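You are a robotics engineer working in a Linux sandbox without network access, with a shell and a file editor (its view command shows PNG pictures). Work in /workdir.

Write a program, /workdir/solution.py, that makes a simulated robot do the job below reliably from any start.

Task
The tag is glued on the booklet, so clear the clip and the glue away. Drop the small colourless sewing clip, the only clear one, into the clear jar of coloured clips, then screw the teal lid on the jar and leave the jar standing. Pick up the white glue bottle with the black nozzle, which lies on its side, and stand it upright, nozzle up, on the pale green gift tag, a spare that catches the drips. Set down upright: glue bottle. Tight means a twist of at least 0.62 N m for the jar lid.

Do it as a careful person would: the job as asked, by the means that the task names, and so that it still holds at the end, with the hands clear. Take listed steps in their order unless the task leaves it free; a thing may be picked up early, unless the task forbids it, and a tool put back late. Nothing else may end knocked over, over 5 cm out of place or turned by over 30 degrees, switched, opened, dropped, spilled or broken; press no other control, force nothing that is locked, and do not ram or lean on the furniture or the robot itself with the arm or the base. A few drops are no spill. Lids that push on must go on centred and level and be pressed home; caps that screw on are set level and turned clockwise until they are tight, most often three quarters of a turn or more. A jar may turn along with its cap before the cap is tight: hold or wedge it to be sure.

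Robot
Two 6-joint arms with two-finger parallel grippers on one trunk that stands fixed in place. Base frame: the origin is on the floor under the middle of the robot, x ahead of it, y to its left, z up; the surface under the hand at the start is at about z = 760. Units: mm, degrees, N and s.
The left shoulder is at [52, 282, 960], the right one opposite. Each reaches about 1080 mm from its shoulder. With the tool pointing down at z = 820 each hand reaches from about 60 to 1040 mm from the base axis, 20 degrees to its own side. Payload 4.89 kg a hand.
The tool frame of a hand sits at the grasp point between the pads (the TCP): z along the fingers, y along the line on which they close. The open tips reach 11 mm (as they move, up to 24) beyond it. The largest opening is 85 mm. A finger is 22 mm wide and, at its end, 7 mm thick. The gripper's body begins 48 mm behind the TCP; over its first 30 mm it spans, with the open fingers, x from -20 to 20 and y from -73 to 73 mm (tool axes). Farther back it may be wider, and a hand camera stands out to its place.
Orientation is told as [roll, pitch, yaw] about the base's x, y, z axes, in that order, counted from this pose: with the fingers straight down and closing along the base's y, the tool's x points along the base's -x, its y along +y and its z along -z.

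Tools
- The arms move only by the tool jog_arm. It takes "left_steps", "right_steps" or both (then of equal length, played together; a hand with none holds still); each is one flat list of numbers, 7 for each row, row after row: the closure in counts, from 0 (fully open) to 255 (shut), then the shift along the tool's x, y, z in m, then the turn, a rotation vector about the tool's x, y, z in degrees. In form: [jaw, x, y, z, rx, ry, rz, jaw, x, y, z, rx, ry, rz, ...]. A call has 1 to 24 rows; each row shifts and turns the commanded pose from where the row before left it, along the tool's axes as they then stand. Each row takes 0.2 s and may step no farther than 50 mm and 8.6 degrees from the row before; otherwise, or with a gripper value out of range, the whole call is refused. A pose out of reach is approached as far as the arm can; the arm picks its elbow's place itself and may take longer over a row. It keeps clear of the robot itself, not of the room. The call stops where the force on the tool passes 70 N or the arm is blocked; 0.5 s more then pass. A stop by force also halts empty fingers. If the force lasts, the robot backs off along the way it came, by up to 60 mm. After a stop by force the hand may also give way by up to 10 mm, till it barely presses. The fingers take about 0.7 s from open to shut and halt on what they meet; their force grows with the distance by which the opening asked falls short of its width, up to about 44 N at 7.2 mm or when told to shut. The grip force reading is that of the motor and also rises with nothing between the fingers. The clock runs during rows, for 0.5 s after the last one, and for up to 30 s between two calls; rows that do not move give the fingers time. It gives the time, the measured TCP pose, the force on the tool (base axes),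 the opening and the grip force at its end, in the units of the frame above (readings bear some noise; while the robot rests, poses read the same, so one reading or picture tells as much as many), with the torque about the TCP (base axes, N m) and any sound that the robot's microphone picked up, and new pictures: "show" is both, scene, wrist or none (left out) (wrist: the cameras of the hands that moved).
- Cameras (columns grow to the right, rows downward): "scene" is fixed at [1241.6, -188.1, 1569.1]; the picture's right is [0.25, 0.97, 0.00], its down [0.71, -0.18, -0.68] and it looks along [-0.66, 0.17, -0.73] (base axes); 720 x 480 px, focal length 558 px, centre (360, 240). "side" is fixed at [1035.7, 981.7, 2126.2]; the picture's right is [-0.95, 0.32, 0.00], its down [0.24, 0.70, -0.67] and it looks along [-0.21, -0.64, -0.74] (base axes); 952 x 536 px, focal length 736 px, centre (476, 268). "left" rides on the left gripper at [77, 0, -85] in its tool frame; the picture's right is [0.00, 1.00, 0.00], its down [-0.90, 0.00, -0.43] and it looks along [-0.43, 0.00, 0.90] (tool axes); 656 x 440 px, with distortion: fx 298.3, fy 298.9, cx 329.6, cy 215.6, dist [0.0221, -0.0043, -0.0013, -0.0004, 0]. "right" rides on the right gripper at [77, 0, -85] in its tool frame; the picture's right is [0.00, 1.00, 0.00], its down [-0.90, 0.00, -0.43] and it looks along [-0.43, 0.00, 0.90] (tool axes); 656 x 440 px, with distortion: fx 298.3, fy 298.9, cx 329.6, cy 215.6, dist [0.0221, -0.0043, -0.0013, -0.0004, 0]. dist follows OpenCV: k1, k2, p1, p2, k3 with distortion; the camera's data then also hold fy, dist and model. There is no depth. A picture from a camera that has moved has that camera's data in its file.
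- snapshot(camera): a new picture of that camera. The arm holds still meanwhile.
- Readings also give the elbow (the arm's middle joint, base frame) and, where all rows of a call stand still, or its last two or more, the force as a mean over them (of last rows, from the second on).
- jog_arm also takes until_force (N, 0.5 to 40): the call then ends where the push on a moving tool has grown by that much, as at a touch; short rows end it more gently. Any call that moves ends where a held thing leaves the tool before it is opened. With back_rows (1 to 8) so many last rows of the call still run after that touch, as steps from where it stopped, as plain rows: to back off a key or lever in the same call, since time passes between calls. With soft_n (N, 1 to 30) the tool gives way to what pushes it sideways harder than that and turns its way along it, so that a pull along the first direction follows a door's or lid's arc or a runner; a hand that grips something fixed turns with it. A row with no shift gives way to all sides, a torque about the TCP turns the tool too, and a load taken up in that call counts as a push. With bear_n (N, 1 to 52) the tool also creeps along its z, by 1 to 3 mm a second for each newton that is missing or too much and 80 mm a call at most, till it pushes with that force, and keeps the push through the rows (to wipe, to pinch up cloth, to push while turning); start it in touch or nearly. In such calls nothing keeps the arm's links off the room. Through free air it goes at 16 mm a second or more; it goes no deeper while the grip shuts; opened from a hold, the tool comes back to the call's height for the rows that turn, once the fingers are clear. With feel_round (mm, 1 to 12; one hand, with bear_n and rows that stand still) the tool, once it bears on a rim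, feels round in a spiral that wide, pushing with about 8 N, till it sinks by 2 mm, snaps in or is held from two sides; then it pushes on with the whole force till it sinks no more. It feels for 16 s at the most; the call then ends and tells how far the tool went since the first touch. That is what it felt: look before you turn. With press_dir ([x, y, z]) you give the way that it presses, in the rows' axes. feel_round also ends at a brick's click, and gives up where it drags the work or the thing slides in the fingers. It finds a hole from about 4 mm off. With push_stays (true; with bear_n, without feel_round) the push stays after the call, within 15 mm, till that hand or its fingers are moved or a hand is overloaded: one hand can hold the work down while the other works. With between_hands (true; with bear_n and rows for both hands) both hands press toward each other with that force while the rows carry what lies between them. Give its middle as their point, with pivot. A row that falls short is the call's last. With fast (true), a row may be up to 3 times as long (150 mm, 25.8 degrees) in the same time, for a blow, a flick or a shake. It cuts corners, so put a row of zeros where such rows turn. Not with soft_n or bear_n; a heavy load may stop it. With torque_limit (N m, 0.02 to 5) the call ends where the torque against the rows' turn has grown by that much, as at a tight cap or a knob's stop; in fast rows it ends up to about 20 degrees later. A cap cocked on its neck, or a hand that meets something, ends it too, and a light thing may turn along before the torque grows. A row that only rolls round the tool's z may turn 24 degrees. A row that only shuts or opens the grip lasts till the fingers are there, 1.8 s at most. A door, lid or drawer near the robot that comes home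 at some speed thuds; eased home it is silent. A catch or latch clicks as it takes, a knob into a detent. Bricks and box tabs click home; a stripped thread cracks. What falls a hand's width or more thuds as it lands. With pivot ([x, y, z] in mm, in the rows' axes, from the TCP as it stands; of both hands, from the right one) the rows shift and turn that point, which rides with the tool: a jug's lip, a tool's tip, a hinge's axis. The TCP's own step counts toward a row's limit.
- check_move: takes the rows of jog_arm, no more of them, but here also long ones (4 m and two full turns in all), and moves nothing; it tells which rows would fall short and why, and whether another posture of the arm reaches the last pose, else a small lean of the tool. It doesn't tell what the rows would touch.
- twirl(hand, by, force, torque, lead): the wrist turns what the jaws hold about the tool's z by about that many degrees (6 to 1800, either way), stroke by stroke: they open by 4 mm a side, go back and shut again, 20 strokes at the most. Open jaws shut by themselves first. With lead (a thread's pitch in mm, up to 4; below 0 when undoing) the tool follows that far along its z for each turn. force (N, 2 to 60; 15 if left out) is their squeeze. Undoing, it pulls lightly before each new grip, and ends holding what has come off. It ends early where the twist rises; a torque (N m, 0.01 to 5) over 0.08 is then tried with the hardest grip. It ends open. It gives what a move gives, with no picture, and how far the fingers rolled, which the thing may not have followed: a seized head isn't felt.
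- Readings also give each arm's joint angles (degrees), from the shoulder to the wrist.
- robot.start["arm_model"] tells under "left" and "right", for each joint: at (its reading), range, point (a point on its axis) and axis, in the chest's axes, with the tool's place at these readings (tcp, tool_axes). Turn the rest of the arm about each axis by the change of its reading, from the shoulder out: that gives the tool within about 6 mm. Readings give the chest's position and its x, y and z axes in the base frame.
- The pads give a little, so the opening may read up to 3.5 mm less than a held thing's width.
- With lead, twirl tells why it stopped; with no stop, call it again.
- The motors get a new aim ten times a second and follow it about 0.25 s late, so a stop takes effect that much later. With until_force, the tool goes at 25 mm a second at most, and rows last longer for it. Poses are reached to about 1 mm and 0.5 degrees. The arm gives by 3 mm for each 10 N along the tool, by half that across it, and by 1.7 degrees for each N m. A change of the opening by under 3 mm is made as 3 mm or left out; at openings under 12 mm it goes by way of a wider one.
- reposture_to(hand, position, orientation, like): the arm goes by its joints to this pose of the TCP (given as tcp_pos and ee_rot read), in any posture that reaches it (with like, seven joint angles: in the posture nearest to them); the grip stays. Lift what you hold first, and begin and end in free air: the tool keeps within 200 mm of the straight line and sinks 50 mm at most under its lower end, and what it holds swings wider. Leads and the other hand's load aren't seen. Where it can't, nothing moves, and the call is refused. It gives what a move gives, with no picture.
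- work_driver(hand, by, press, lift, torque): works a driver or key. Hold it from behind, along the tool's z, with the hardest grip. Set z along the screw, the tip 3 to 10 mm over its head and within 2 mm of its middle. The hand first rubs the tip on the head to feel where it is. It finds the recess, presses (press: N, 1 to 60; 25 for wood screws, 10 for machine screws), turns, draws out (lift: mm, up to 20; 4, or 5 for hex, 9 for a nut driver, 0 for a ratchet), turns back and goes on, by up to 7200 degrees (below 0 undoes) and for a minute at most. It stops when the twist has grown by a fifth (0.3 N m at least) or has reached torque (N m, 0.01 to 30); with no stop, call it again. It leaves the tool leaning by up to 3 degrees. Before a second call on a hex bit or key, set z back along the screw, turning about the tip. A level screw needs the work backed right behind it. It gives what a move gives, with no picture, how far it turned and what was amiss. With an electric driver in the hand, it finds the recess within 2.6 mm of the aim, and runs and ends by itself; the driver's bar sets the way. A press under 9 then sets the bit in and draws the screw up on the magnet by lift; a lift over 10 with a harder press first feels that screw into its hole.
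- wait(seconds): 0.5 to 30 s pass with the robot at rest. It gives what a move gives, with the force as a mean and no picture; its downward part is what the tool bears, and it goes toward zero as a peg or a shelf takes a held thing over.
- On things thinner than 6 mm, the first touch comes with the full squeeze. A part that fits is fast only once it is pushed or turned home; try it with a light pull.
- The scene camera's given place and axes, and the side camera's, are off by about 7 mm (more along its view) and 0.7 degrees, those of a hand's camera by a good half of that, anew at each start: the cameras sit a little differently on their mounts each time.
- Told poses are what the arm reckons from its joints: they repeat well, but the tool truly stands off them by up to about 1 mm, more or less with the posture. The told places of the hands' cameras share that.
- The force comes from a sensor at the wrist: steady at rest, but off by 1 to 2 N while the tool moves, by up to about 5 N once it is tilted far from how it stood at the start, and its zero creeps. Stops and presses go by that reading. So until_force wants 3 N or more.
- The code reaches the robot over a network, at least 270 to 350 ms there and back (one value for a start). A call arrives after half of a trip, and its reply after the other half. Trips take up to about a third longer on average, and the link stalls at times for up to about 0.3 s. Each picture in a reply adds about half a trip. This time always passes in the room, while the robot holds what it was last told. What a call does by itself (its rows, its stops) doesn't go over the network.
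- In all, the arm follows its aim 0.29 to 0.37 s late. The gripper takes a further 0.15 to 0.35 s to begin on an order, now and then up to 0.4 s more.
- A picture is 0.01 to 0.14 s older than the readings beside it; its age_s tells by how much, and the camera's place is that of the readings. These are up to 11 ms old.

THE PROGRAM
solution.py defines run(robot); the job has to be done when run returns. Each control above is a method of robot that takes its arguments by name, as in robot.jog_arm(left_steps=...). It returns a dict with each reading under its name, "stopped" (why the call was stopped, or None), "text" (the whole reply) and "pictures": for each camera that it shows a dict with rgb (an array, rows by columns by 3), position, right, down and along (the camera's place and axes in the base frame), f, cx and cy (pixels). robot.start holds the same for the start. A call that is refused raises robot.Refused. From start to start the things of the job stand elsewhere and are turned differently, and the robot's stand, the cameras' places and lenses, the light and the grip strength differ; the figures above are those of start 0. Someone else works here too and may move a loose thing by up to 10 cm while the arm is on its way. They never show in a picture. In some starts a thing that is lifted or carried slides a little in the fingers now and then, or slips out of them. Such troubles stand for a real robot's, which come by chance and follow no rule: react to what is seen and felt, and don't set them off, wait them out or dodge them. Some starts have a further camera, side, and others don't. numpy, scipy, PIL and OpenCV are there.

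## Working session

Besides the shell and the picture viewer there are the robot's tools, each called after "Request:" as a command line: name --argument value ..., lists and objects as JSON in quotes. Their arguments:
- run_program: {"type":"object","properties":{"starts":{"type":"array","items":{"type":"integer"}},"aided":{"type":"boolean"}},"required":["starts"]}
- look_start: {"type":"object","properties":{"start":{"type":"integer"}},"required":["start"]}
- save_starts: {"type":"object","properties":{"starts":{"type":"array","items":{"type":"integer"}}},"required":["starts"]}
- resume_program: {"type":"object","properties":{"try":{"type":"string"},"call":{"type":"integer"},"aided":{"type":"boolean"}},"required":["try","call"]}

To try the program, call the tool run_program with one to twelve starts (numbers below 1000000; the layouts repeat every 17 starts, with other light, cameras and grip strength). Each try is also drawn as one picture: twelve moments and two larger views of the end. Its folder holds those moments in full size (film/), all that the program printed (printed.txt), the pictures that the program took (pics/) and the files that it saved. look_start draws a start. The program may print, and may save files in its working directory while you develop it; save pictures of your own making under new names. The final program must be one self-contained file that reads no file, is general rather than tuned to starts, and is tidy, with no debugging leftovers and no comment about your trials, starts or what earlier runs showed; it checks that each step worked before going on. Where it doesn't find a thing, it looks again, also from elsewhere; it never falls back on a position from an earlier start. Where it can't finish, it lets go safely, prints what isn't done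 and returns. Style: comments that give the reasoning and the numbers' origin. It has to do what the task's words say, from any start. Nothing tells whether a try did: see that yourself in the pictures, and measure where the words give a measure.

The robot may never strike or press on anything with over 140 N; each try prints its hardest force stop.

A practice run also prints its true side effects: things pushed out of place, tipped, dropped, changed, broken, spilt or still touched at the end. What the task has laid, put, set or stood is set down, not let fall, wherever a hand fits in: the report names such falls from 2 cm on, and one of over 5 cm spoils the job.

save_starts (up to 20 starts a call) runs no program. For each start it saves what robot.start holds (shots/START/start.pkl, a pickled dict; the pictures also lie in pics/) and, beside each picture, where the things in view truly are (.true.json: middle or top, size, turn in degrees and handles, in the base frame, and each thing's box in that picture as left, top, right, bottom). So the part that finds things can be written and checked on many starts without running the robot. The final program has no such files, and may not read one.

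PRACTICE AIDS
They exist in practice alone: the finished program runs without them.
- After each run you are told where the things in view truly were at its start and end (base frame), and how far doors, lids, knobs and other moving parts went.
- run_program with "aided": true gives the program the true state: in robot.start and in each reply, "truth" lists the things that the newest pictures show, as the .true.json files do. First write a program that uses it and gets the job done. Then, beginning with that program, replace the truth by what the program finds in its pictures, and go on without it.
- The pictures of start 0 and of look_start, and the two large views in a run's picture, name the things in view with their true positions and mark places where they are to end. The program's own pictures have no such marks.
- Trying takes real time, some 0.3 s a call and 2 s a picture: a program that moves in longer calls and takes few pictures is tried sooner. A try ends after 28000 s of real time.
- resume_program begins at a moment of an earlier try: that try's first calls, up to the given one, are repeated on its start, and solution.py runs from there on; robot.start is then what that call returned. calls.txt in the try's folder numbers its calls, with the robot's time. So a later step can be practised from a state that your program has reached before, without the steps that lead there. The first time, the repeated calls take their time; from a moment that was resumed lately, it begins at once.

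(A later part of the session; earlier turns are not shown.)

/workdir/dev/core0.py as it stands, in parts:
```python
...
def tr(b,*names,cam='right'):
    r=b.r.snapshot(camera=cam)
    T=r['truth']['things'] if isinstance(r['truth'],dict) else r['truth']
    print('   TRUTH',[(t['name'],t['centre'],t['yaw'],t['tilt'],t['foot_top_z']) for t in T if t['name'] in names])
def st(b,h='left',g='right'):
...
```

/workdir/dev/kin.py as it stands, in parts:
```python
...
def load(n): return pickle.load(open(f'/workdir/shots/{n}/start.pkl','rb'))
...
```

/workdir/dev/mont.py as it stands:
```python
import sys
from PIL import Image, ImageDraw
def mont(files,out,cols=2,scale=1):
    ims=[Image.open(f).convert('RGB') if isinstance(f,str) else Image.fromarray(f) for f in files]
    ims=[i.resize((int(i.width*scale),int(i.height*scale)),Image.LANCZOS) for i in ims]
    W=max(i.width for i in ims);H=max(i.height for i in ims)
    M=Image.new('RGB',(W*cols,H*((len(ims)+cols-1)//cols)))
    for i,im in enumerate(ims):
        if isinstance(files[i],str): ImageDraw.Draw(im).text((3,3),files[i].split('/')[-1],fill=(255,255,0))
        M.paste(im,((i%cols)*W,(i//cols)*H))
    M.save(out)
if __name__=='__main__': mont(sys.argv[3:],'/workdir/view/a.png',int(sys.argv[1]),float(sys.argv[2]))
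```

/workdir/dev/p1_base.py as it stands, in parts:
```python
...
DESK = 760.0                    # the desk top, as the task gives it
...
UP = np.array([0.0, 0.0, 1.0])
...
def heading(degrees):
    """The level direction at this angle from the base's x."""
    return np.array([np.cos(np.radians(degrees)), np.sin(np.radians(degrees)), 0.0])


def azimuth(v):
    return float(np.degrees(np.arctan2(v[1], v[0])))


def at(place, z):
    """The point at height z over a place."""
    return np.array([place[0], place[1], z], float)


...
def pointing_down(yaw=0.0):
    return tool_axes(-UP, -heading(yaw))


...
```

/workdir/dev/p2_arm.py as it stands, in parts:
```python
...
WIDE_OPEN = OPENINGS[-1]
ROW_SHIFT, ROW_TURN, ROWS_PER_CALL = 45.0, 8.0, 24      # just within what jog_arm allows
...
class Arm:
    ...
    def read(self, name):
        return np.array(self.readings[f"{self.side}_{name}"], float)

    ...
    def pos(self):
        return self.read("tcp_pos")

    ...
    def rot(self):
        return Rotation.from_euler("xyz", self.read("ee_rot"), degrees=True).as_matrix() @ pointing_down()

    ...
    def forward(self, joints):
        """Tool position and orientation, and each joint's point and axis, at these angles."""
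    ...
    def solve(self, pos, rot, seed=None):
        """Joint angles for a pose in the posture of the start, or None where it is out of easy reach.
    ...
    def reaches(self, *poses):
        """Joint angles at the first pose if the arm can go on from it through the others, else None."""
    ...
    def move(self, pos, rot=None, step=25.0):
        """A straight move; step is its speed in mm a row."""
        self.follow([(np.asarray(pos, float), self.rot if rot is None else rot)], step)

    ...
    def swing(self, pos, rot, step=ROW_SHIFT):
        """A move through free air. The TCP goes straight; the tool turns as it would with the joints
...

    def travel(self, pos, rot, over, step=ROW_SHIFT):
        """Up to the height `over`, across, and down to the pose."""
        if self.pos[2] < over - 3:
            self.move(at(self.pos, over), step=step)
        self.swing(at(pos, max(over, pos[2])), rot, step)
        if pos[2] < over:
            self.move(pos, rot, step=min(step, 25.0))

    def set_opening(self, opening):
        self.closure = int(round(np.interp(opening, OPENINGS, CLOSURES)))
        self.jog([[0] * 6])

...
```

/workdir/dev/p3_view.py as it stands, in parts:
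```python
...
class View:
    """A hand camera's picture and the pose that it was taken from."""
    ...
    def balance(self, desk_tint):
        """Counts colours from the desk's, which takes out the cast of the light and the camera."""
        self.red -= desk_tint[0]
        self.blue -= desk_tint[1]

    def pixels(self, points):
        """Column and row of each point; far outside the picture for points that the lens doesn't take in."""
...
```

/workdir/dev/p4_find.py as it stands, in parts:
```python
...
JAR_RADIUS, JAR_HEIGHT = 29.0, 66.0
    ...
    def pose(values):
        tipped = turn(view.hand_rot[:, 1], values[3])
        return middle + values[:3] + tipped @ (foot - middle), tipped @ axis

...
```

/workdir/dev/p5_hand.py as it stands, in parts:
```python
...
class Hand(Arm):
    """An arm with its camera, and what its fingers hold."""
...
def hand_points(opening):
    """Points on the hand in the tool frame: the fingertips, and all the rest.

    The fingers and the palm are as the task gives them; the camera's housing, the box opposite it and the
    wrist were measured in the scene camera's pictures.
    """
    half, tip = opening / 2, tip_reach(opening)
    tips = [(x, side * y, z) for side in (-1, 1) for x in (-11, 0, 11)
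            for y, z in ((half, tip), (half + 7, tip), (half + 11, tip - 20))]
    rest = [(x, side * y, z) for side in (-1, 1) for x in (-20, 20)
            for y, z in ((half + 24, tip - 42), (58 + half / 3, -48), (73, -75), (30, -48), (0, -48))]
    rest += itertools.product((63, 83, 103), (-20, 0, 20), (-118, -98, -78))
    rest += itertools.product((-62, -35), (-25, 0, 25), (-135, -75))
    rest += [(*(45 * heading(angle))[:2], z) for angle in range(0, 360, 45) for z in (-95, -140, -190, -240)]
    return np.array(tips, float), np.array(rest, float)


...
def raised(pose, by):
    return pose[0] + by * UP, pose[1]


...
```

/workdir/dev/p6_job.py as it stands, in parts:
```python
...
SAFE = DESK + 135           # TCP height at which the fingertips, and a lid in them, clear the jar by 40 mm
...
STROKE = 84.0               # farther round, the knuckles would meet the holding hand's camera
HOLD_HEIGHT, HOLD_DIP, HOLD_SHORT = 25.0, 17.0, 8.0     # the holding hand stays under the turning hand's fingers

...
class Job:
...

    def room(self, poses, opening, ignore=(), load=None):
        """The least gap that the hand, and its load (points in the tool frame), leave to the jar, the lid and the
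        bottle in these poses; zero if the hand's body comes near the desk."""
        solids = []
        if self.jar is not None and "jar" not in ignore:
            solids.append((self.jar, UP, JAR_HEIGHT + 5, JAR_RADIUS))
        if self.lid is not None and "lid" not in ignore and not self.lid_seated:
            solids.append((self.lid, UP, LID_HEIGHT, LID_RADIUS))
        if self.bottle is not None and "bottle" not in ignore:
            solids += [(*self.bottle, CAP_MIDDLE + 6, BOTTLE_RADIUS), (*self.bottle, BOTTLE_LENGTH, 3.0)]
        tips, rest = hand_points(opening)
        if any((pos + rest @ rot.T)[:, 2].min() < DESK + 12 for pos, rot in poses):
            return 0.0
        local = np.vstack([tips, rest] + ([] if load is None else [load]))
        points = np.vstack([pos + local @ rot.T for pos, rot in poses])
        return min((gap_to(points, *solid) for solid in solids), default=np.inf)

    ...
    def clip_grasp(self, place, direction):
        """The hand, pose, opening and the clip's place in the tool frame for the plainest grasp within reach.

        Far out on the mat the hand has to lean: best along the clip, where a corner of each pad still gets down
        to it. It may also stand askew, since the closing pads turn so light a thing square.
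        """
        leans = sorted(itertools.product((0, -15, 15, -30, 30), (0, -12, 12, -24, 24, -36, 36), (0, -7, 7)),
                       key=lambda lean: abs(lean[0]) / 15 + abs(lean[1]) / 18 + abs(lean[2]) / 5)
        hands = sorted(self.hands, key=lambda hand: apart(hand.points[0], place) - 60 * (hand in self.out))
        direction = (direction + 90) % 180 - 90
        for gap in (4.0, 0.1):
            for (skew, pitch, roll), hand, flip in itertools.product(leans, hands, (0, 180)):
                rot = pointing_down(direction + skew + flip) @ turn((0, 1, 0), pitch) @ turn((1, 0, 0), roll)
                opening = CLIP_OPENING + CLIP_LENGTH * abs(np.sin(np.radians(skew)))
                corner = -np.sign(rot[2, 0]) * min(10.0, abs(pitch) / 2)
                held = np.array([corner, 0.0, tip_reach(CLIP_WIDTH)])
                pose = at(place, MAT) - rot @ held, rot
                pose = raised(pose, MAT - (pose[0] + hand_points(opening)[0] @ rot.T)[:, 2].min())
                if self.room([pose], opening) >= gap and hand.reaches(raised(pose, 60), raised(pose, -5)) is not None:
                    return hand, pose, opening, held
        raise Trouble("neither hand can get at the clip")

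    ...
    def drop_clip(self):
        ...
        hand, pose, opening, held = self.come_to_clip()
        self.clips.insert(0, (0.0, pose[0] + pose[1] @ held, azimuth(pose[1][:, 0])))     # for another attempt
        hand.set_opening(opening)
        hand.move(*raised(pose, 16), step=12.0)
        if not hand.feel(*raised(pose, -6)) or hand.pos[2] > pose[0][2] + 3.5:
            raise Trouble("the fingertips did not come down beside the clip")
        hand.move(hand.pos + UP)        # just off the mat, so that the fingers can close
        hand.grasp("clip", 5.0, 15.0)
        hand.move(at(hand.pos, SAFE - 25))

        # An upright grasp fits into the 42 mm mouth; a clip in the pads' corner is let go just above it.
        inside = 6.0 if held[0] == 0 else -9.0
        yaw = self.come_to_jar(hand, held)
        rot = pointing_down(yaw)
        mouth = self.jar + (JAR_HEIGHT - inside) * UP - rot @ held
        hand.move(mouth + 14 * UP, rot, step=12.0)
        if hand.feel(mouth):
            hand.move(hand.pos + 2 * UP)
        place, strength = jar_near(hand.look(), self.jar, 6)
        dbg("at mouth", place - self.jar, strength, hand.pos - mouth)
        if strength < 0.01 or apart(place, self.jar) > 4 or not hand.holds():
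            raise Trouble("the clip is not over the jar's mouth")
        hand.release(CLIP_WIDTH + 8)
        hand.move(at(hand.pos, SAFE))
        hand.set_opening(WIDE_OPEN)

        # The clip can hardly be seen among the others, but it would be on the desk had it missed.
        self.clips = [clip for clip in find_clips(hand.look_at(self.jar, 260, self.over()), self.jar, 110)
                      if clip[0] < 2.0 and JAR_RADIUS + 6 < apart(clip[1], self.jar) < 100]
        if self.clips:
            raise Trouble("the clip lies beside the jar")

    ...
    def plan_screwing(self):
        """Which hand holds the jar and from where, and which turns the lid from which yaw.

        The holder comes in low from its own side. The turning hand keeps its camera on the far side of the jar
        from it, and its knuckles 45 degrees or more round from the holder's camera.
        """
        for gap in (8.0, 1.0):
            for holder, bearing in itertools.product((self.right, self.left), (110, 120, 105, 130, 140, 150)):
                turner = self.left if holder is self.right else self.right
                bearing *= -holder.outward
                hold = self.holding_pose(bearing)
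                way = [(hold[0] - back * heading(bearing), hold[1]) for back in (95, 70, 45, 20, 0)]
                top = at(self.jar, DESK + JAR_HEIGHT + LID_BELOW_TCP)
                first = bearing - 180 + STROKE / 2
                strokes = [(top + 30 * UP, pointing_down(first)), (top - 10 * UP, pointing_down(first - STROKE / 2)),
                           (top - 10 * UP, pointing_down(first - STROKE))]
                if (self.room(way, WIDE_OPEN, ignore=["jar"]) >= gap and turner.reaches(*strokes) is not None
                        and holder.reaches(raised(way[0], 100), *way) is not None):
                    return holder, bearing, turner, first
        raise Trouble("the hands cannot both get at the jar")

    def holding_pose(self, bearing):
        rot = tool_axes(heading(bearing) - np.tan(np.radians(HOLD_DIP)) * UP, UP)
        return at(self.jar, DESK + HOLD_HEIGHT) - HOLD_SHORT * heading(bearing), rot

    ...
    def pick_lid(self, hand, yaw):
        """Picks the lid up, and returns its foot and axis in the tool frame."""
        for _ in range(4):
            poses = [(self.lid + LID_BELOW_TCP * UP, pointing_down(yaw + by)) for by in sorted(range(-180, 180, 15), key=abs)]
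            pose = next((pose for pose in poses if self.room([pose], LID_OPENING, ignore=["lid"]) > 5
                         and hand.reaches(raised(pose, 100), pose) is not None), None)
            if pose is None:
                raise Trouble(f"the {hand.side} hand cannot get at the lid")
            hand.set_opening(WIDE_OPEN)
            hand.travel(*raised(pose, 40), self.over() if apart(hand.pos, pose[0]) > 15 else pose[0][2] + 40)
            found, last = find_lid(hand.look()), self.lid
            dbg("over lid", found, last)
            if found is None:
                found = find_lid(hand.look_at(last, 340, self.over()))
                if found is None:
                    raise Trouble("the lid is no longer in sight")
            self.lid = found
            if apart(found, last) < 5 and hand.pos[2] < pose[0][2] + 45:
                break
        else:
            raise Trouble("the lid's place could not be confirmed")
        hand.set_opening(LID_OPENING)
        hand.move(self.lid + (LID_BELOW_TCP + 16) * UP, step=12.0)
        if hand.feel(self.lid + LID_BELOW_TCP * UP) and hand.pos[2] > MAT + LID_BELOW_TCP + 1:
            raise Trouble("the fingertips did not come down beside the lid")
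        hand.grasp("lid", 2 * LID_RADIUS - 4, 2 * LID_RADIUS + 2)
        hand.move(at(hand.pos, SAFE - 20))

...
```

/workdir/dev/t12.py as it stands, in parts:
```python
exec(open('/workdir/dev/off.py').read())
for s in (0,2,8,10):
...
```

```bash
                if way is not None:
                    return grasp, way, end
        return None

    def plan_relay(self, hand, base, axis, clearance):
        """The grasp, the way and the end pose that lay the bottle on bare desk, whence it can be stood; or None."""
        grasps = (self.bottle_grasp(base, axis, 55.0, lean) for lean in (-35, -25, -42, -15, 15, 25, 35))
        grasps = [grasp for grasp in grasps if hand.reaches(drawn_back(grasp, 70), grasp) is not None
                  and self.room([grasp, drawn_back(grasp, 70)], BOTTLE_OPENING, ["bottle"]) > 4]
        spots = [(np.array([x, y, DESK + BOTTLE_RADIUS]), by) for x in range(560, 801, 30) for y in range(-420, 301, 30)
                 for by in range(-90, 91, 30)]
        spots.sort(key=lambda spot: apart(spot[0], base) + apart(spot[0], self.tag) / 2 + 1.5 * abs(spot[1]))
        for grasp, (middle, by) in itertools.product(grasps[:2], spots):
            swung = turn(UP, by)
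            new_axis = swung @ axis
            new_base = middle - 70 * new_axis
            if clearance(new_base + np.arange(0, BOTTLE_LENGTH, 12)[:, None] * new_axis).min() < 48:
                continue
            end = new_base + swung @ (grasp[0] - base), swung @ grasp[1]
            if self.room([end, drawn_back(end, 70)], BOTTLE_OPENING, ["bottle"]) < 15:
                continue
            way = self.carry(hand, grasp, end, (lathed(BODY_PROFILE, base, axis) - grasp[0]) @ grasp[1])
            if way is not None and self.plan_standing(hand, new_base, new_axis) is not None:
                return grasp, way, end
        return None

    def pick_bottle(self, hand, grasp):
        """Takes the bottle if a last look shows it still in place; returns its base and axis in the tool frame."""
        base, axis = self.bottle
        hand.set_opening(WIDE_OPEN)
        hand.travel(*drawn_back(grasp, 70), self.over())
        view = hand.look()
        found = find_near(view, white_outlines(view), BODY_PROFILE, base, axis)
        dbg("over bottle", found, self.bottle)
        if found is None or apart(found[0], base) > 10:
            raise Trouble("the bottle is no longer where it was")
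        hand.set_opening(BOTTLE_OPENING)
        hand.move(*drawn_back(grasp, 38), step=15.0)
        if hand.feel(*grasp, force=5.0, step=5.0) and np.linalg.norm(hand.pos - grasp[0]) > 4:
            raise Trouble("the fingers met something beside the bottle")
        hand.grasp("bottle", 2 * BOTTLE_RADIUS - 5, 2 * BOTTLE_RADIUS + 3)
        return hand.rot.T @ (base - hand.pos), hand.rot.T @ axis

    def relay_bottle(self, hand, grasp, way, end):
        base, axis = self.pick_bottle(hand, grasp)
        hand.follow(way, 20.0)
        self.bottle = end[0] + end[1] @ base, end[1] @ axis
        hand.set_down(*end, 12.0)
        hand.release(BOTTLE_OPENING)
        hand.back_off(70)

    def raise_bottle(self, hand, grasp, way, end):
        base, axis = self.pick_bottle(hand, grasp)
        hand.follow(way, 15.0)
        view = hand.look()
        found = find_near(view, white_outlines(view), BODY_PROFILE, hand.pos + hand.rot @ base, hand.rot @ axis)
        if found is None:
            raise Trouble("the bottle does not show between the fingers")
        base, axis = hand.rot.T @ (found[0] - hand.pos), hand.rot.T @ found[1]
        dbg("bottle in hand", base, found[1])
        tipped = np.cross(end[1] @ axis, UP)
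        rot = turn(end[1][:, 1], np.degrees(np.arcsin(tipped @ end[1][:, 1]))) @ end[1]
        hand.set_down(self.tag - rot @ base, rot, 8.0)
        standing = hand.pos + hand.rot @ base
        depth = depth_on_tag(hand.look(), standing)
        dbg("depth", depth, standing)
        hand.release(BOTTLE_OPENING)
        self.bottle = at(standing, DESK), UP
        hand.back_off(70)
        view = hand.look()
        found = find_near(view, white_outlines(view), BODY_PROFILE, *self.bottle)
        dbg("standing", found, depth_on_tag(view, standing))

    def stand_bottle(self):
        hand = self.right
        for _ in range(3):
            self.locate("tag", hand)
            self.locate("bottle", hand)
            plan = self.plan_standing(hand, *self.bottle)
            if plan is not None:
                return self.raise_bottle(hand, *plan)
            clearance = bare_desk(hand.look_at(np.array([680.0, -150.0, DESK]), 420, self.over()))
            plan = self.plan_relay(hand, *self.bottle, clearance)
            if plan is None:
                raise Trouble("there is no way to bring the bottle within reach")
            self.relay_bottle(hand, *plan)
        raise Trouble("the bottle does not come to lie so that it can be stood up")


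def run(robot):
    job = Job(robot)
    steps = [(job.survey, "look the desk over"), (job.drop_clip, "drop the clear clip into the jar"),
             (job.close_jar, "screw the lid on the jar"), (job.stand_bottle, "stand the glue bottle on the green tag")]
    for number, (step, words) in enumerate(steps):
        for _ in range(ATTEMPTS):
            try:
                step()
                break
            except (Trouble, robot.Refused) as trouble:
                print(f"Could not {words}: {trouble}.")
                job.let_go()
        else:
            print("Not done: " + "; ".join(words for _, words in steps[number:]) + ".")
            return
    job.use()
    print("Done.")
E
cat > dev/dbg.py <<'E'
import pickle as _pk
np.set_printoptions(precision=1,suppress=True,linewidth=200)
_R={'n':0,'readings':{}}
def dbg(*a):
    with open('log.txt','a') as f: print('%.0f'%_R['readings'].get('t',0),*[(np.round(x,2).tolist() if isinstance(x,np.ndarray) else round(x,3) if isinstance(x,float) else x) for x in a],file=f)
def dbg_view(h,p):
    _R['readings']=h.readings; _R['n']+=1
    _pk.dump(dict(p={k:(v if k!='rgb' else cv2.imencode('.png',v)[1]) for k,v in p.items()},pos=h.pos,rot=h.rot,opening=h.opening,mount=h.mount,tint=h.desk_tint,side=h.side),open('v%03d.pkl'%_R['n'],'wb'))
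    dbg('view',_R['n'],h.side,h.pos)
def dbg_mount(h):
    _pk.dump((h.mount,h.desk_tint),open('mount_%s.pkl'%h.side,'wb')); dbg('mount',h.side,h.mount)
E
cat > dev/build.sh <<'E'
#!/bin/bash
# build.sh [final] [extra.py] : joins the parts; without "final" the log calls stay in
cd /workdir
if [ "$1" = final ]; then cat dev/p[1-9]_*.py | grep -vE '^\s*dbg(_view|_mount)?\(' > solution.py
else cat dev/p1_*.py dev/dbg.py dev/p[2-9]_*.py $1 > solution.py; fi
python3 -m py_compile solution.py && wc -l solution.py
E
chmod +x dev/build.sh
sed -i 's/^ROW_SHIFT, ROW_TURN/WIDE_OPEN = OPENINGS[-1]\nROW_SHIFT, ROW_TURN/' dev/p2_arm.py
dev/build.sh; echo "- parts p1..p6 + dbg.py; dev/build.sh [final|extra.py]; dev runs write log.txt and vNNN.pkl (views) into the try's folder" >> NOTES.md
```

```text
1323 solution.py
```

Request:
run_program --starts '[0]'

```text
start 0: the program ran to its end; ended at 290 s after 146 calls; force stops 0; side effects: none; picture: runs/010_start0/film.png
truly, at the start (base frame, mm): sewing clip middle [915.0, 132.0, 765.0], turned -6.0 degrees; clip jar middle [750.0, 30.0, 793.0], turned -90.0 degrees; glue bottle middle [951.0, 14.0, 782.0], turned 146.0 degrees; plain gift tag middle [684.0, -191.0, 760.0], turned -86.0 degrees; tag end middle [657.0, -192.0, 760.0], turned to 0.0 degrees (shut 0.0, open 80.0); jar lid middle [750.0, 160.0, 766.0], turned -90.0 degrees
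truly, at the end (base frame, mm): sewing clip middle [915.0, 132.0, 765.0], turned -6.0 degrees; clip jar middle [750.0, 30.0, 793.0], turned -90.0 degrees; glue bottle middle [951.0, 14.0, 782.0], turned 146.0 degrees; plain gift tag middle [684.0, -191.0, 760.0], turned -86.0 degrees; tag end middle [657.0, -192.0, 760.0], turned to 0.0 degrees (shut 0.0, open 80.0); jar lid middle [750.0, 160.0, 766.0], turned -90.0 degrees
truly, parts that move: tag end turns from 0 (shut) to 80 (open) degrees: 0 at the start, 0 to 0 on the way, 0 at the end; clip jaw turns from 0 (shut) to 32 (open) degrees: -0 at the start, -0 to -0 on the way, -0 at the end; clip jaw turns from 0 (shut) to 32 (open) degrees: -0 at the start, -0 to -0 on the way, -0 at the end; clip jaw turns from 0 (shut) to 32 (open) degrees: -0 at the start, -0 to -0 on the way, -0 at the end; clip jaw turns from 0 (shut) to 32 (open) degrees: -0 at the start, -0 to -0 on the way, -0 at the end; clip jaw turns from 0 (shut) to 32 (open) degrees: -0 at the start, -0 to -0 on the way, -0 at the end; clip jaw turns from 0 (shut) to 32 (open) degrees: -0 at the start, -0 to -0 on the way, -0 at the end; clip jaw turns from 0 (shut) to 32 (open) degrees: -0 at the start, -0 to -0 on the way, -0 at the end
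Could not drop the clear clip into the jar: the left arm cannot reach [914. 132. 895.].
Could not drop the clear clip into the jar: the left arm cannot reach [914. 132. 895.].
Could not drop the clear clip into the jar: the right arm cannot reach [956. -94. 895.].
Could not drop the clear clip into the jar: the left arm cannot reach [914. 130. 895.].
Could not drop the clear clip into the jar: the left arm cannot reach [914. 132. 895.].
Could not drop the clear clip into the jar: the right arm cannot reach [ 946. -234.  895.].
Not done: drop the clear clip into the jar; screw the lid on the jar; stand the glue bottle on the green tag.
```

```bash
cd /workdir && python3 - <<'E'
s=open('dev/p2_arm.py').read()
a=s.index('    def travel(self'); b=s.index('    def set_opening')
s=s[:a]+'''    def overhead(self, pos, rot, over):
        """The point at height `over` above a pose; a little nearer the shoulder where the arm is too short for it."""
        inwards = heading(azimuth(self.points[0] - pos))
        points = (at(pos, over) + by * inwards for by in range(0, 100, 10))
        return next((point for point in points if self.solve(point, rot) is not None), at(pos, over))

    def rise(self, over, step=25.0):
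        if self.pos[2] < over - 3:
            self.move(self.overhead(self.pos, self.rot, over), step=step)

    def travel(self, pos, rot, over, step=ROW_SHIFT):
        """Up to the height `over`, across, and down to the pose."""
        self.rise(over, step)
        if pos[2] < over:
            self.swing(self.overhead(pos, rot, over), rot, step)
            self.move(pos, rot, step=min(step, 25.0))
        else:
            self.swing(pos, rot, step)

'''+s[b:]
open('dev/p2_arm.py','w').write(s)
s=open('dev/p6_job.py').read()
s=s.replace("hand.move(at(hand.pos, SAFE - 25))","hand.rise(SAFE - 25)").replace("hand.move(at(hand.pos, SAFE))","hand.rise(SAFE)").replace("hand.move(at(hand.pos, SAFE - 20))","hand.rise(SAFE - 20)")
open('dev/p6_job.py','w').write(s)
E
dev/build.sh; grep -v "saw\|view" runs/010_start0/log.txt | head -20 | cut -c1-200
```

```text
1334 solution.py
26 mount left [72.94, -1.43, -81.93, -20.18, -20.39, 88.4]
57 mount right [76.06, -0.18, -80.89, -20.3, -20.11, 88.31]
57 clip [914.38, 132.48, 766.0] 176.633 left [914.38, 132.48, 786.24] [-0.0, 0.0, 24.59]
69 clip [847.0, 103.0, 766.0] 90.0 left [847.0, 103.0, 786.24] [-0.0, 0.0, 24.59]
85   close [(0.7686305898322735, array([914.4, 132.3, 766. ]), 176.98724293443215)]
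85 clip [914.41, 132.35, 766.0] 176.987 left [914.41, 132.35, 786.24] [-0.0, 0.0, 24.59]
96 clip [955.17, -198.44, 766.0] 10.008 right [955.91, -198.31, 787.99] [6.0, 0.0, 24.59]
104   close []
109 clip [990.72, -123.2, 766.0] 170.538 right [989.86, -123.06, 788.61] [10.0, 0.0, 24.59]
116   close []
122 clip [955.59, -94.39, 766.0] 175.601 right [956.34, -94.45, 787.99] [6.0, 0.0, 24.59]
130 clip [860.5, -98.0, 766.0] 90.0 right [860.5, -98.0, 786.24] [-0.0, 0.0, 24.59]
140   close []
146 clip [860.5, -148.0, 766.0] 90.0 right [860.5, -148.0, 786.24] [-0.0, 0.0, 24.59]
154   close []
161 clip [860.5, -23.0, 766.0] 90.0 right [860.5, -23.0, 786.24] [-0.0, 0.0, 24.59]
170   close []
178 clip [914.01, 129.65, 766.0] 174.289 left [914.01, 129.65, 786.24] [-0.0, 0.0, 24.59]
246 clip [914.41, 132.1, 766.0] 176.424 left [914.41, 132.1, 786.24] [-0.0, 0.0, 24.59]
259 clip [953.0, -100.0, 766.0] 180.0 right [953.76, -100.0, 787.99] [6.0, 0.0, 24.59]
```

Request:
run_program --starts '[0]'

```text
start 0: the program ran to its end; ended at 169 s after 86 calls; force stops 0; side effects: none; picture: runs/011_start0/film.png
truly, at the start (base frame, mm): sewing clip middle [915.0, 132.0, 765.0], turned -6.0 degrees; clip jar middle [750.0, 30.0, 793.0], turned -90.0 degrees; glue bottle middle [951.0, 14.0, 782.0], turned 146.0 degrees; plain gift tag middle [684.0, -191.0, 760.0], turned -86.0 degrees; tag end middle [657.0, -192.0, 760.0], turned to 0.0 degrees (shut 0.0, open 80.0); jar lid middle [750.0, 160.0, 766.0], turned -90.0 degrees
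truly, at the end (base frame, mm): sewing clip middle [732.0, 42.0, 776.0], turned 162.0 degrees; clip jar middle [740.0, 38.0, 793.0], turned -91.0 degrees; glue bottle middle [951.0, 14.0, 782.0], turned 146.0 degrees; plain gift tag middle [684.0, -191.0, 760.0], turned -86.0 degrees; tag end middle [657.0, -192.0, 760.0], turned to 0.0 degrees (shut 0.0, open 80.0); jar lid middle [750.0, 160.0, 766.0], turned -90.0 degrees
truly, parts that move: tag end turns from 0 (shut) to 80 (open) degrees: 0 at the start, 0 to 0 on the way, 0 at the end; clip jaw turns from 0 (shut) to 32 (open) degrees: -0 at the start, -0 to -0 on the way, -0 at the end; clip jaw turns from 0 (shut) to 32 (open) degrees: -0 at the start, -0 to -0 on the way, -0 at the end; clip jaw turns from 0 (shut) to 32 (open) degrees: -0 at the start, -0 to -0 on the way, -0 at the end; clip jaw turns from 0 (shut) to 32 (open) degrees: -0 at the start, -0 to -0 on the way, -0 at the end; clip jaw turns from 0 (shut) to 32 (open) degrees: -0 at the start, -0 to -0 on the way, -0 at the end; clip jaw turns from 0 (shut) to 32 (open) degrees: -0 at the start, -0 to -0 on the way, -0 at the end; clip jaw turns from 0 (shut) to 32 (open) degrees: -0 at the start, -0 to -0 on the way, -0 at the end
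Could not screw the lid on the jar: the hands cannot both get at the jar.
Could not screw the lid on the jar: the hands cannot both get at the jar.
Could not screw the lid on the jar: the hands cannot both get at the jar.
Could not screw the lid on the jar: the hands cannot both get at the jar.
Could not screw the lid on the jar: the hands cannot both get at the jar.
Could not screw the lid on the jar: the hands cannot both get at the jar.
Not done: screw the lid on the jar; stand the glue bottle on the green tag.
```

```bash
cd /workdir && grep -v "saw [ltb]" runs/011_start0/log.txt | sed -n '17,45p' | cut -c1-200; cat > dev/off.py <<'E'
# offline helpers: loads the parts and saved views
import sys,glob,json,os,pickle,time
from PIL import Image
os.chdir('/workdir'); sys.path.insert(0,'/workdir/dev')
from mont import mont
for f in sorted(glob.glob('dev/p[1-9]_*.py')): exec(compile(open(f).read(),f,'exec'))
np.set_printoptions(precision=2,suppress=True,linewidth=200)
def dbg(*a): pass
def loud():
    global dbg
    dbg=print
def rundir(r,s): return f'runs/{int(r):03d}_start{s}'
def view(d,n):
    w=pickle.load(open(f'{d}/v{n:03d}.pkl','rb')); p=w['p']; p['rgb']=cv2.imdecode(p['rgb'],1)
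    mount,tint=pickle.load(open(f'{d}/mount_{w["side"]}.pkl','rb'))
    v=View(p,w['pos'],w['rot'],w['opening'],mount); v.balance(tint); v.rgb=p['rgb']; v.side=w['side']; return v
def allviews(d): return [view(d,int(f[-7:-4])) for f in sorted(glob.glob(d+'/v???.pkl'))]
def show(d,ns,cols=3,scale=0.8):
    ims=[]
    for n in ns:
        im=view(d,n).rgb.copy(); cv2.putText(im,str(n),(5,20),0,0.7,(255,255,0),2); ims.append(im)
    mont(ims,'view/a.png',cols,scale)
def truth(s):
    T={}
    for f in glob.glob(f'shots/{s%17}/pics/*.true.json'):
        for t in json.load(open(f))['things']:
            n=t['name']
            if n=='sewing clip' and (t['tilt']!=0 or t['foot_top_z'][0]!=762): continue
            if n in('plain gift tag','tag end') and t['centre'][1]>100: continue
            T[n]=t
    if 'jar lid' not in T: T['jar lid']={'centre':list(np.add(T['clip jar']['centre'],(0,130,-27)))}
    if 'glue bottle' not in T: T['glue bottle']={'centre':list(np.add(T['clip jar']['centre'],(201,-16,-11)))}
    return T
def rgbat(v,pts): return cv2.remap(v.rgb,v.pixels(pts).astype(np.float32),None,cv2.INTER_LINEAR)
class Fake:
    def __init__(s,n): s.start=pickle.load(open(f'shots/{n%17}/start.pkl','rb'))
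def fakejob(n):
    J=Job(Fake(n)); T=truth(n); g=lambda k:np.array(T[k]['centre'],float)
    J.jar=at(g('clip jar'),DESK); J.lid=at(g('jar lid'),DESK); J.bottle=(at(g('glue bottle')-73*heading(56),781),heading(56))
    J.tag=g('plain gift tag')+((g('tag end')-g('plain gift tag'))/3 if 'tag end' in T else 0)
    return J,T
E
cat > dev/t13.py <<'E'
exec(open('/workdir/dev/off.py').read())
J,T=fakejob(0)
for bearing in (105,110,115,120,130,140):
    hold=J.holding_pose(bearing); way=[(hold[0]-b*heading(bearing),hold[1]) for b in(95,45,0)]
    tips,rest=hand_points(85)
    print(bearing,J.room(way,85,['jar']),(hold[0]+rest@hold[1].T)[:,2].min(),J.right.solve(*raised(way[0],100)),J.right.reaches(raised(way[0],100),*way))
E
python3 dev/t13.py
```

```text
58   saw jar [750.42, 28.71, 760.0]
58 clip [914.5, 133.0, 766.0] 0.0 left [914.5, 133.0, 786.24] [-0.0, 0.0, 24.59]
74 view 9 left [915.2, 133.7, 840.6]
74   close [(0.809432823460692, array([914. , 131.9, 766. ]), 173.4180595976713)]
84 grasp clip 9.9 [914.2, 131.9, 787.4]
91 view 10 left [750.2, 29.2, 879.4]
91 over jar [749.84, 30.12, 760.0] [750.42, 28.71, 760.0]
97 view 11 left [749.2, 30.4, 844.4]
97 at mouth [0.2, -0.4, 0.0] 0.065 [-0.64, 0.28, -0.19]
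106 view 12 left [768.9, 31.5, 932.6]
109 view 13 left [753.4, 31.2, 1011.0]
109   saw jar [740.15, 38.17, 760.0]
120 view 14 left [742.4, 40.1, 1012.2]
120   saw jar [739.5, 38.7, 760.0]
131 view 15 left [742.9, 41.1, 1012.5]
131   saw jar [740.1, 38.5, 760.0]
143 view 16 left [744.9, 42.0, 1012.3]
143   saw jar [740.0, 38.8, 760.0]
154 view 17 left [743.3, 40.6, 1009.5]
154   saw jar [740.2, 38.8, 760.0]
164 view 18 left [744.1, 41.3, 1012.2]
164   saw jar [740.1, 38.5, 760.0]
105 0.0 747.6369829844971 [-0.51 55.67 61.35 75.86 22.83 46.5 ] [-0.51 55.67 61.35 75.86 22.83 46.5 ]
110 0.0 747.6369829844971 [ 0.13 60.74 49.81 62.54 25.9  38.98] [ 0.13 60.74 49.81 62.54 25.9  38.98]
115 0.0 747.6369829844971 [ 0.9  67.24 35.84 49.89 29.2  33.16] [ 0.9  67.24 35.84 49.89 29.2  33.16]
120 0.0 747.6369829844971 None None
130 0.0 747.6369829844971 None None
140 0.0 747.6369829844971 None None
```

```bash
cd /workdir && ls runs/007_start0/film runs/011_start0/film | tr '\n' ' '; python3 - <<'E'
exec(open('/workdir/dev/off.py').read())
show(rundir(11,0),[9,10,11,12,13],3,0.9)
E
sed -n '38,52p' runs/011_start0/calls.txt | tr '\n' ';'
```

```text
runs/007_start0/film: 00_0s.png 01_12s.png 02_23s.png 03_33s.png 04_46s.png 05_59s.png 06_71s.png 07_84s.png 08_96s.png 09_108s.png 10_120s.png 11_130s.png  runs/011_start0/film: 00_0s.png 01_15s.png 02_33s.png 03_47s.png 04_65s.png 05_77s.png 06_95s.png 07_106s.png 08_123s.png 09_137s.png 10_154s.png 11_169s.png 38 78.3 s jog_arm;39 81.0 s jog_arm;40 82.3 s jog_arm;41 84.0 s jog_arm;42 85.9 s jog_arm;43 87.2 s jog_arm;44 89.9 s jog_arm;45 91.3 s wait;46 91.7 s snapshot;47 93.4 s jog_arm;48 95.4 s jog_arm;49 96.8 s wait;50 97.2 s snapshot;51 99.1 s jog_arm;52 100.7 s jog_arm;
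```

View /workdir/view/a.png

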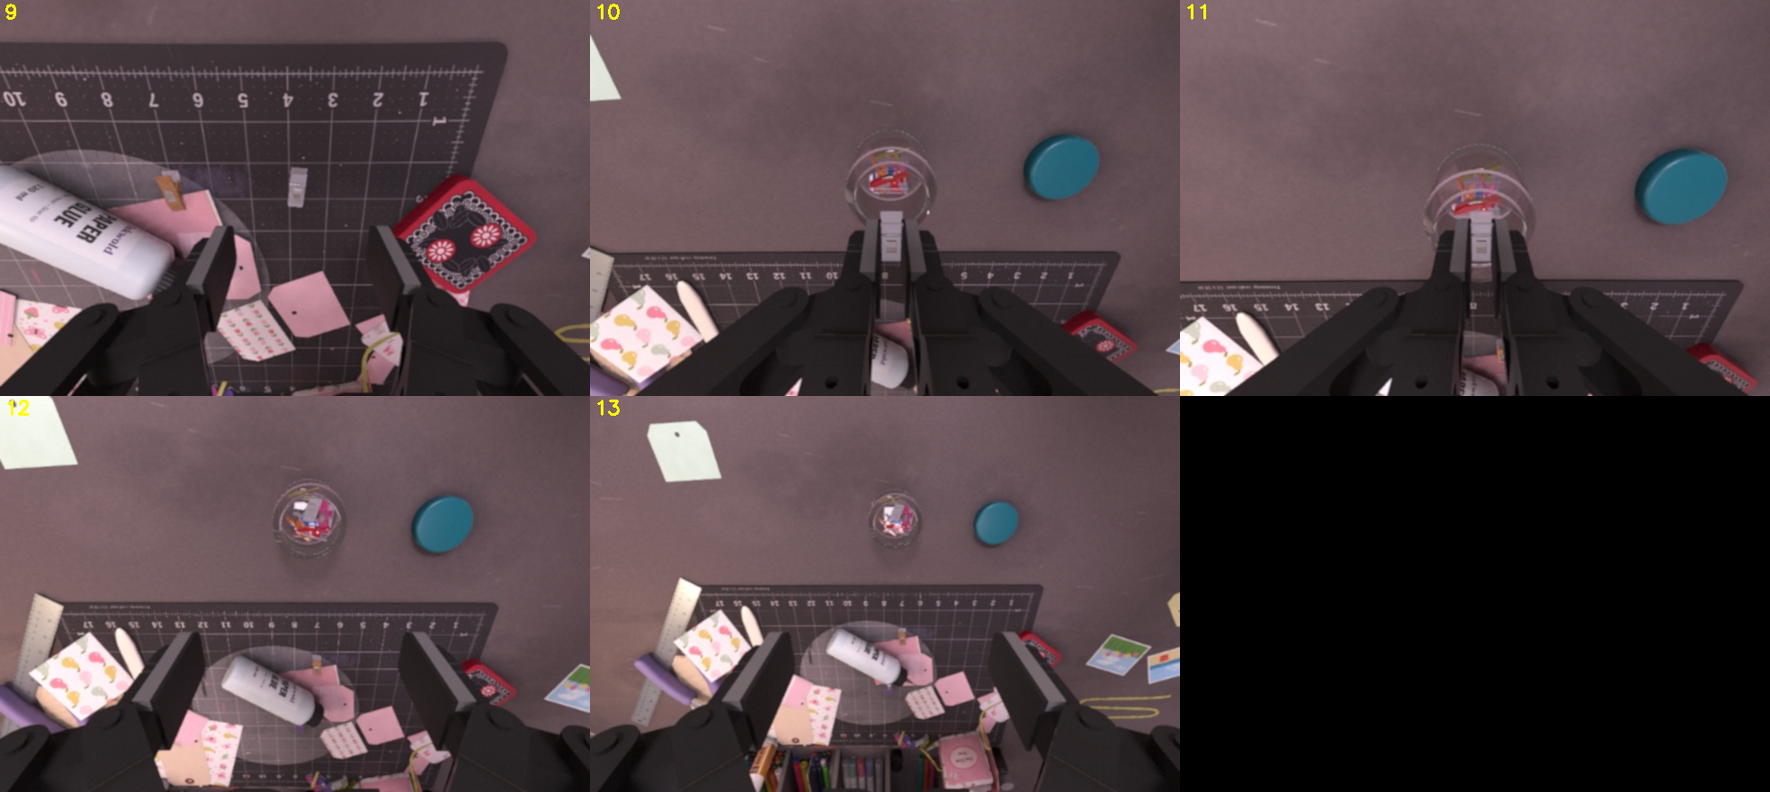

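```bash
cd /workdir && python3 - <<'E'
from PIL import Image
import sys; sys.path.insert(0,'dev')
from mont import mont
import numpy as np
im=Image.open('runs/007_start0/film/06_71s.png'); print(im.size)
mont(['runs/007_start0/film/06_71s.png','runs/008_start0/film/08_'+[f for f in __import__('os').listdir('runs/008_start0/film') if f.startswith('08_')][0][3:]],'view/a.png',2,1.2)
E
```

```text
(640, 400)
```

View /workdir/view/a.png

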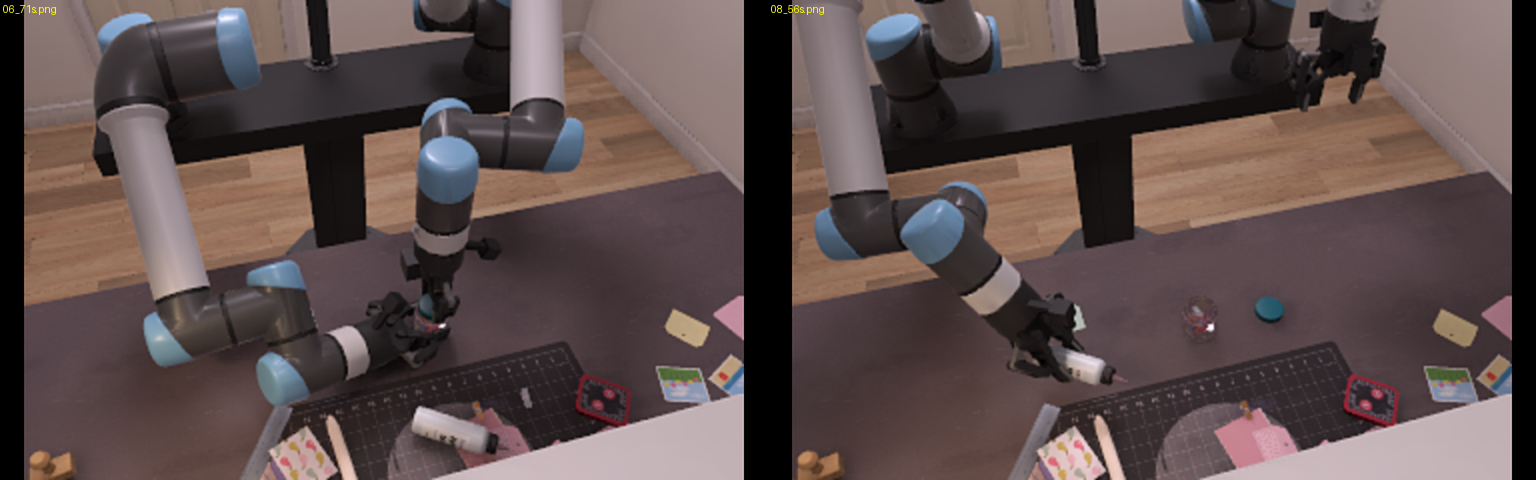

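```bash
cd /workdir && python3 - <<'E'
exec(open('/workdir/dev/off.py').read())
ims=[]
for s,cam,side in ((0,'side','left'),(0,'side','right'),(3,'side','left'),(0,'scene','right'),(5,'scene','left'),(6,'side','left')):
    F=Fake(s); 
    if cam not in F.start['pictures']: continue
    p=F.start['pictures'][cam]; H=Hand(F,dict(F.start),side)
    tips,rest=hand_points(85); P=H.pos+np.vstack([tips,rest])@H.rot.T
    C=np.column_stack([p['right'],p['down'],p['along']]); L=(P-p['position'])@C; uv=L[:,:2]/L[:,2:]*p['f']+(p['cx'],p['cy'])
    c=uv[:70].mean(0); k=4; M=np.array([[k,0,250-k*c[0]],[0,k,250-k*c[1]]])
    im=cv2.warpAffine((255*(np.asarray(p['rgb'])/255.)**0.55).astype(np.uint8),M,(500,500),flags=cv2.INTER_CUBIC)
    for q,l in zip(uv*k+M[:,2],np.vstack([tips,rest])):
        if l[0] in(-62,-35): cv2.circle(im,tuple(q.astype(int)),2,(255,0,0),-1)
        if l[0] in(63,103): cv2.circle(im,tuple(q.astype(int)),1,(0,255,0),-1)
    ims.append(im)
mont(ims,'view/a.png',3,1)
E
```

```text
(no output)
```

View /workdir/view/a.png

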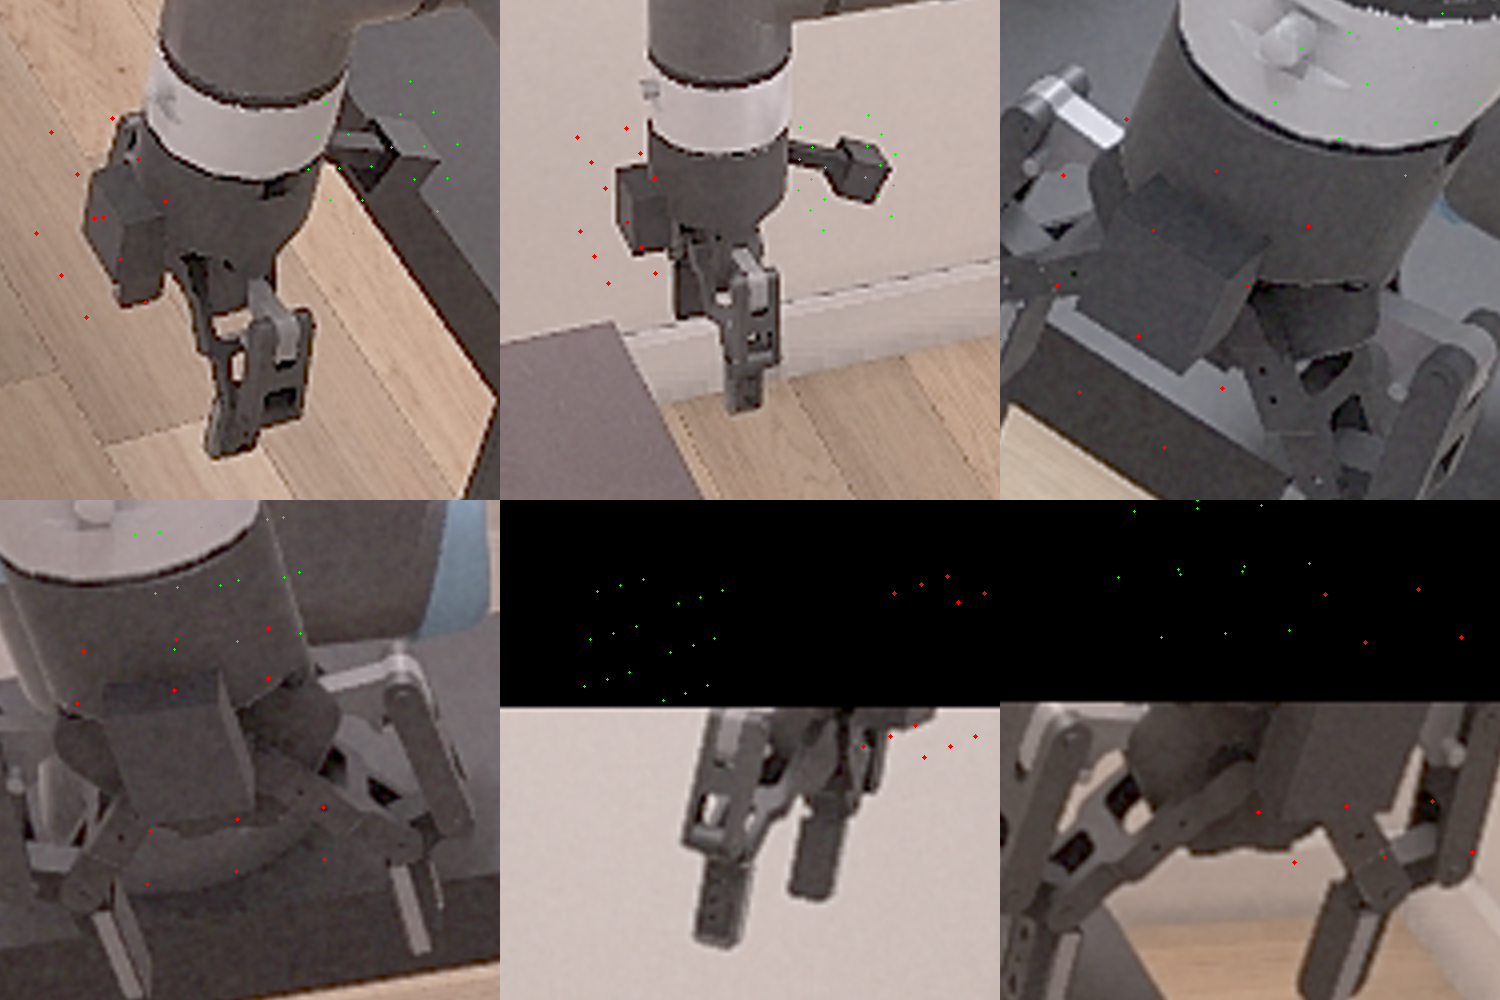

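```bash
cd /workdir && python3 - <<'E'
s=open('dev/p5_hand.py').read()
s=s.replace("    rest += itertools.product((-62, -35), (-25, 0, 25), (-135, -75))\n","    rest += [(x, y, z) for x, z in ((-44, -72), (-51, -112)) for y in (-16, 16)]\n")
s=s.replace("(*(45 * heading(angle))[:2], z) for angle in range(0, 360, 45) for z in (-95, -140, -190, -240)","(*(40 * heading(angle))[:2], z) for angle in range(0, 360, 45) for z in (-100, -140, -190, -240)")
open('dev/p5_hand.py','w').write(s)
s=open('dev/p6_job.py').read()
s=s.replace("HOLD_SHORT = 25.0, 17.0","HOLD_SHORT = 29.0, 17.0")
s=s.replace("def room(self, poses, opening, ignore=(), load=None):","def room(self, poses, opening, ignore=(), load=None, floor=DESK + 12):").replace("zero if the hand's body comes near the desk.","zero if the hand's body comes lower than the floor given.").replace(".min() < DESK + 12 for pos",".min() < floor for pos")
s=s.replace('self.room(way, WIDE_OPEN, ignore=["jar"])','self.room(way, WIDE_OPEN, ["jar"], floor=DESK + 6)')
s=s.replace("if self.room([pose], opening) >= gap and hand.reaches(raised(pose, 60), raised(pose, -5)) is not None:","if (self.room([pose], opening, floor=DESK + 30) >= gap\n                        and hand.reaches(raised(pose, 60), raised(pose, -5)) is not None):")
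s=s.replace('''        # An upright grasp fits into the 42 mm mouth; a clip in the pads' corner is let go just above it.
        inside = 6.0 if held[0] == 0 else -9.0
''','''        # The opening fingers would jam in the 40 mm mouth, so they stay just above it; a clip that was taken
        # by the pads' corner hangs up to 8 mm lower than they do.
        above = 3.0 + 0.8 * abs(held[0])
''').replace("(JAR_HEIGHT - inside) * UP","(JAR_HEIGHT + above) * UP")
open('dev/p6_job.py','w').write(s)
E
cat > dev/t13.py <<'E'
exec(open('/workdir/dev/off.py').read())
J,T=fakejob(0); J.bottle=None;J.lid=None
B=list(range(50,141,5))
print('        ',*['%3d'%b for b in B])
for x,y in ((750,30),(700,-20),(800,80),(800,-20),(700,80),(620,30),(620,-100),(700,-120),(800,-110),(700,180),(800,180),(860,130)):
    J.jar=np.array([x,y,760.]); o=[]
    for bearing in B:
        hold=J.holding_pose(bearing); way=[(hold[0]-b*heading(bearing),hold[1]) for b in(95,45,0)]
        q=J.right.reaches(raised(way[0],100),*way)
        if q is None: o.append('  -');continue
        qq=J.right.solve(*hold,seed=q); P=J.right.forward(qq)[2]
        o.append('%3d'%(P[3:5,2].min()-760))
    print('%4d %4d'%(x,y),*o, 'turner', J.left.solve(at(J.jar,880),pointing_down(-70)) is not None)
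print(J.right.points, np.array(J.right.axes))
E
python3 dev/t13.py
```

```text
          50  55  60  65  70  75  80  85  90  95 100 105 110 115 120 125 130 135 140
 750   30   -   -   -   -   -   -   -   -   -   - 120 143 159 170   -   -   -   -   - turner True
 700  -20   -   -   -   -   -   -   -   -   - 114 138 156 168 176 181 184   -   -   - turner True
 800   80   -   -   -   -   -   -   -   -   -   - 103 130 150   -   -   -   -   -   - turner True
 800  -20   -   -   -   -   -   -   -   -   - 116 140 157 169   -   -   -   -   -   - turner True
 700   80   -   -   -   -   -   -   -   -   -   -   - 123 145 161 171 178   -   -   - turner True
 620   30   -   -   -   -   -   -   -   -   -   - 113 138 156 168 175 181 184 187 189 turner True
 620 -100   -   -   -   -   -   -   - 103 129 149 163 172 179 183 186 188 189 191 192 turner True
 700 -120   -   -   -   -   -   -   - 109 134 153 166 174 180 184 187 189   -   -   - turner True
 800 -110   -   -   -   -   -   -   -   - 126 148 162 172 179   -   -   -   -   -   - turner False
 700  180   -   -   -   -   -   -   -   -   -   -   -   - 111 136 154   -   -   -   - turner True
 800  180   -   -   -   -   -   -   -   -   -   -   -   - 121   -   -   -   -   -   - turner True
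 860  130   -   -   -   -   -   -   -   -   -   -   -   -   -   -   -   -   -   -   - turner True
[[  59.82 -420.01  960.  ]
 [  63.54 -282.11  960.  ]
 [ 107.12 -414.32 1382.4 ]
 [ 496.92 -424.8  1342.1 ]
 [ 500.34 -297.9  1342.1 ]
 [ 600.44 -300.52 1242.2 ]] [[ 0.    0.    1.  ]
 [ 0.03  1.    0.  ]
 [ 0.03  1.    0.  ]
 [-0.03 -1.    0.  ]
 [-1.    0.03 -0.  ]
 [ 0.    0.   -1.  ]]
```

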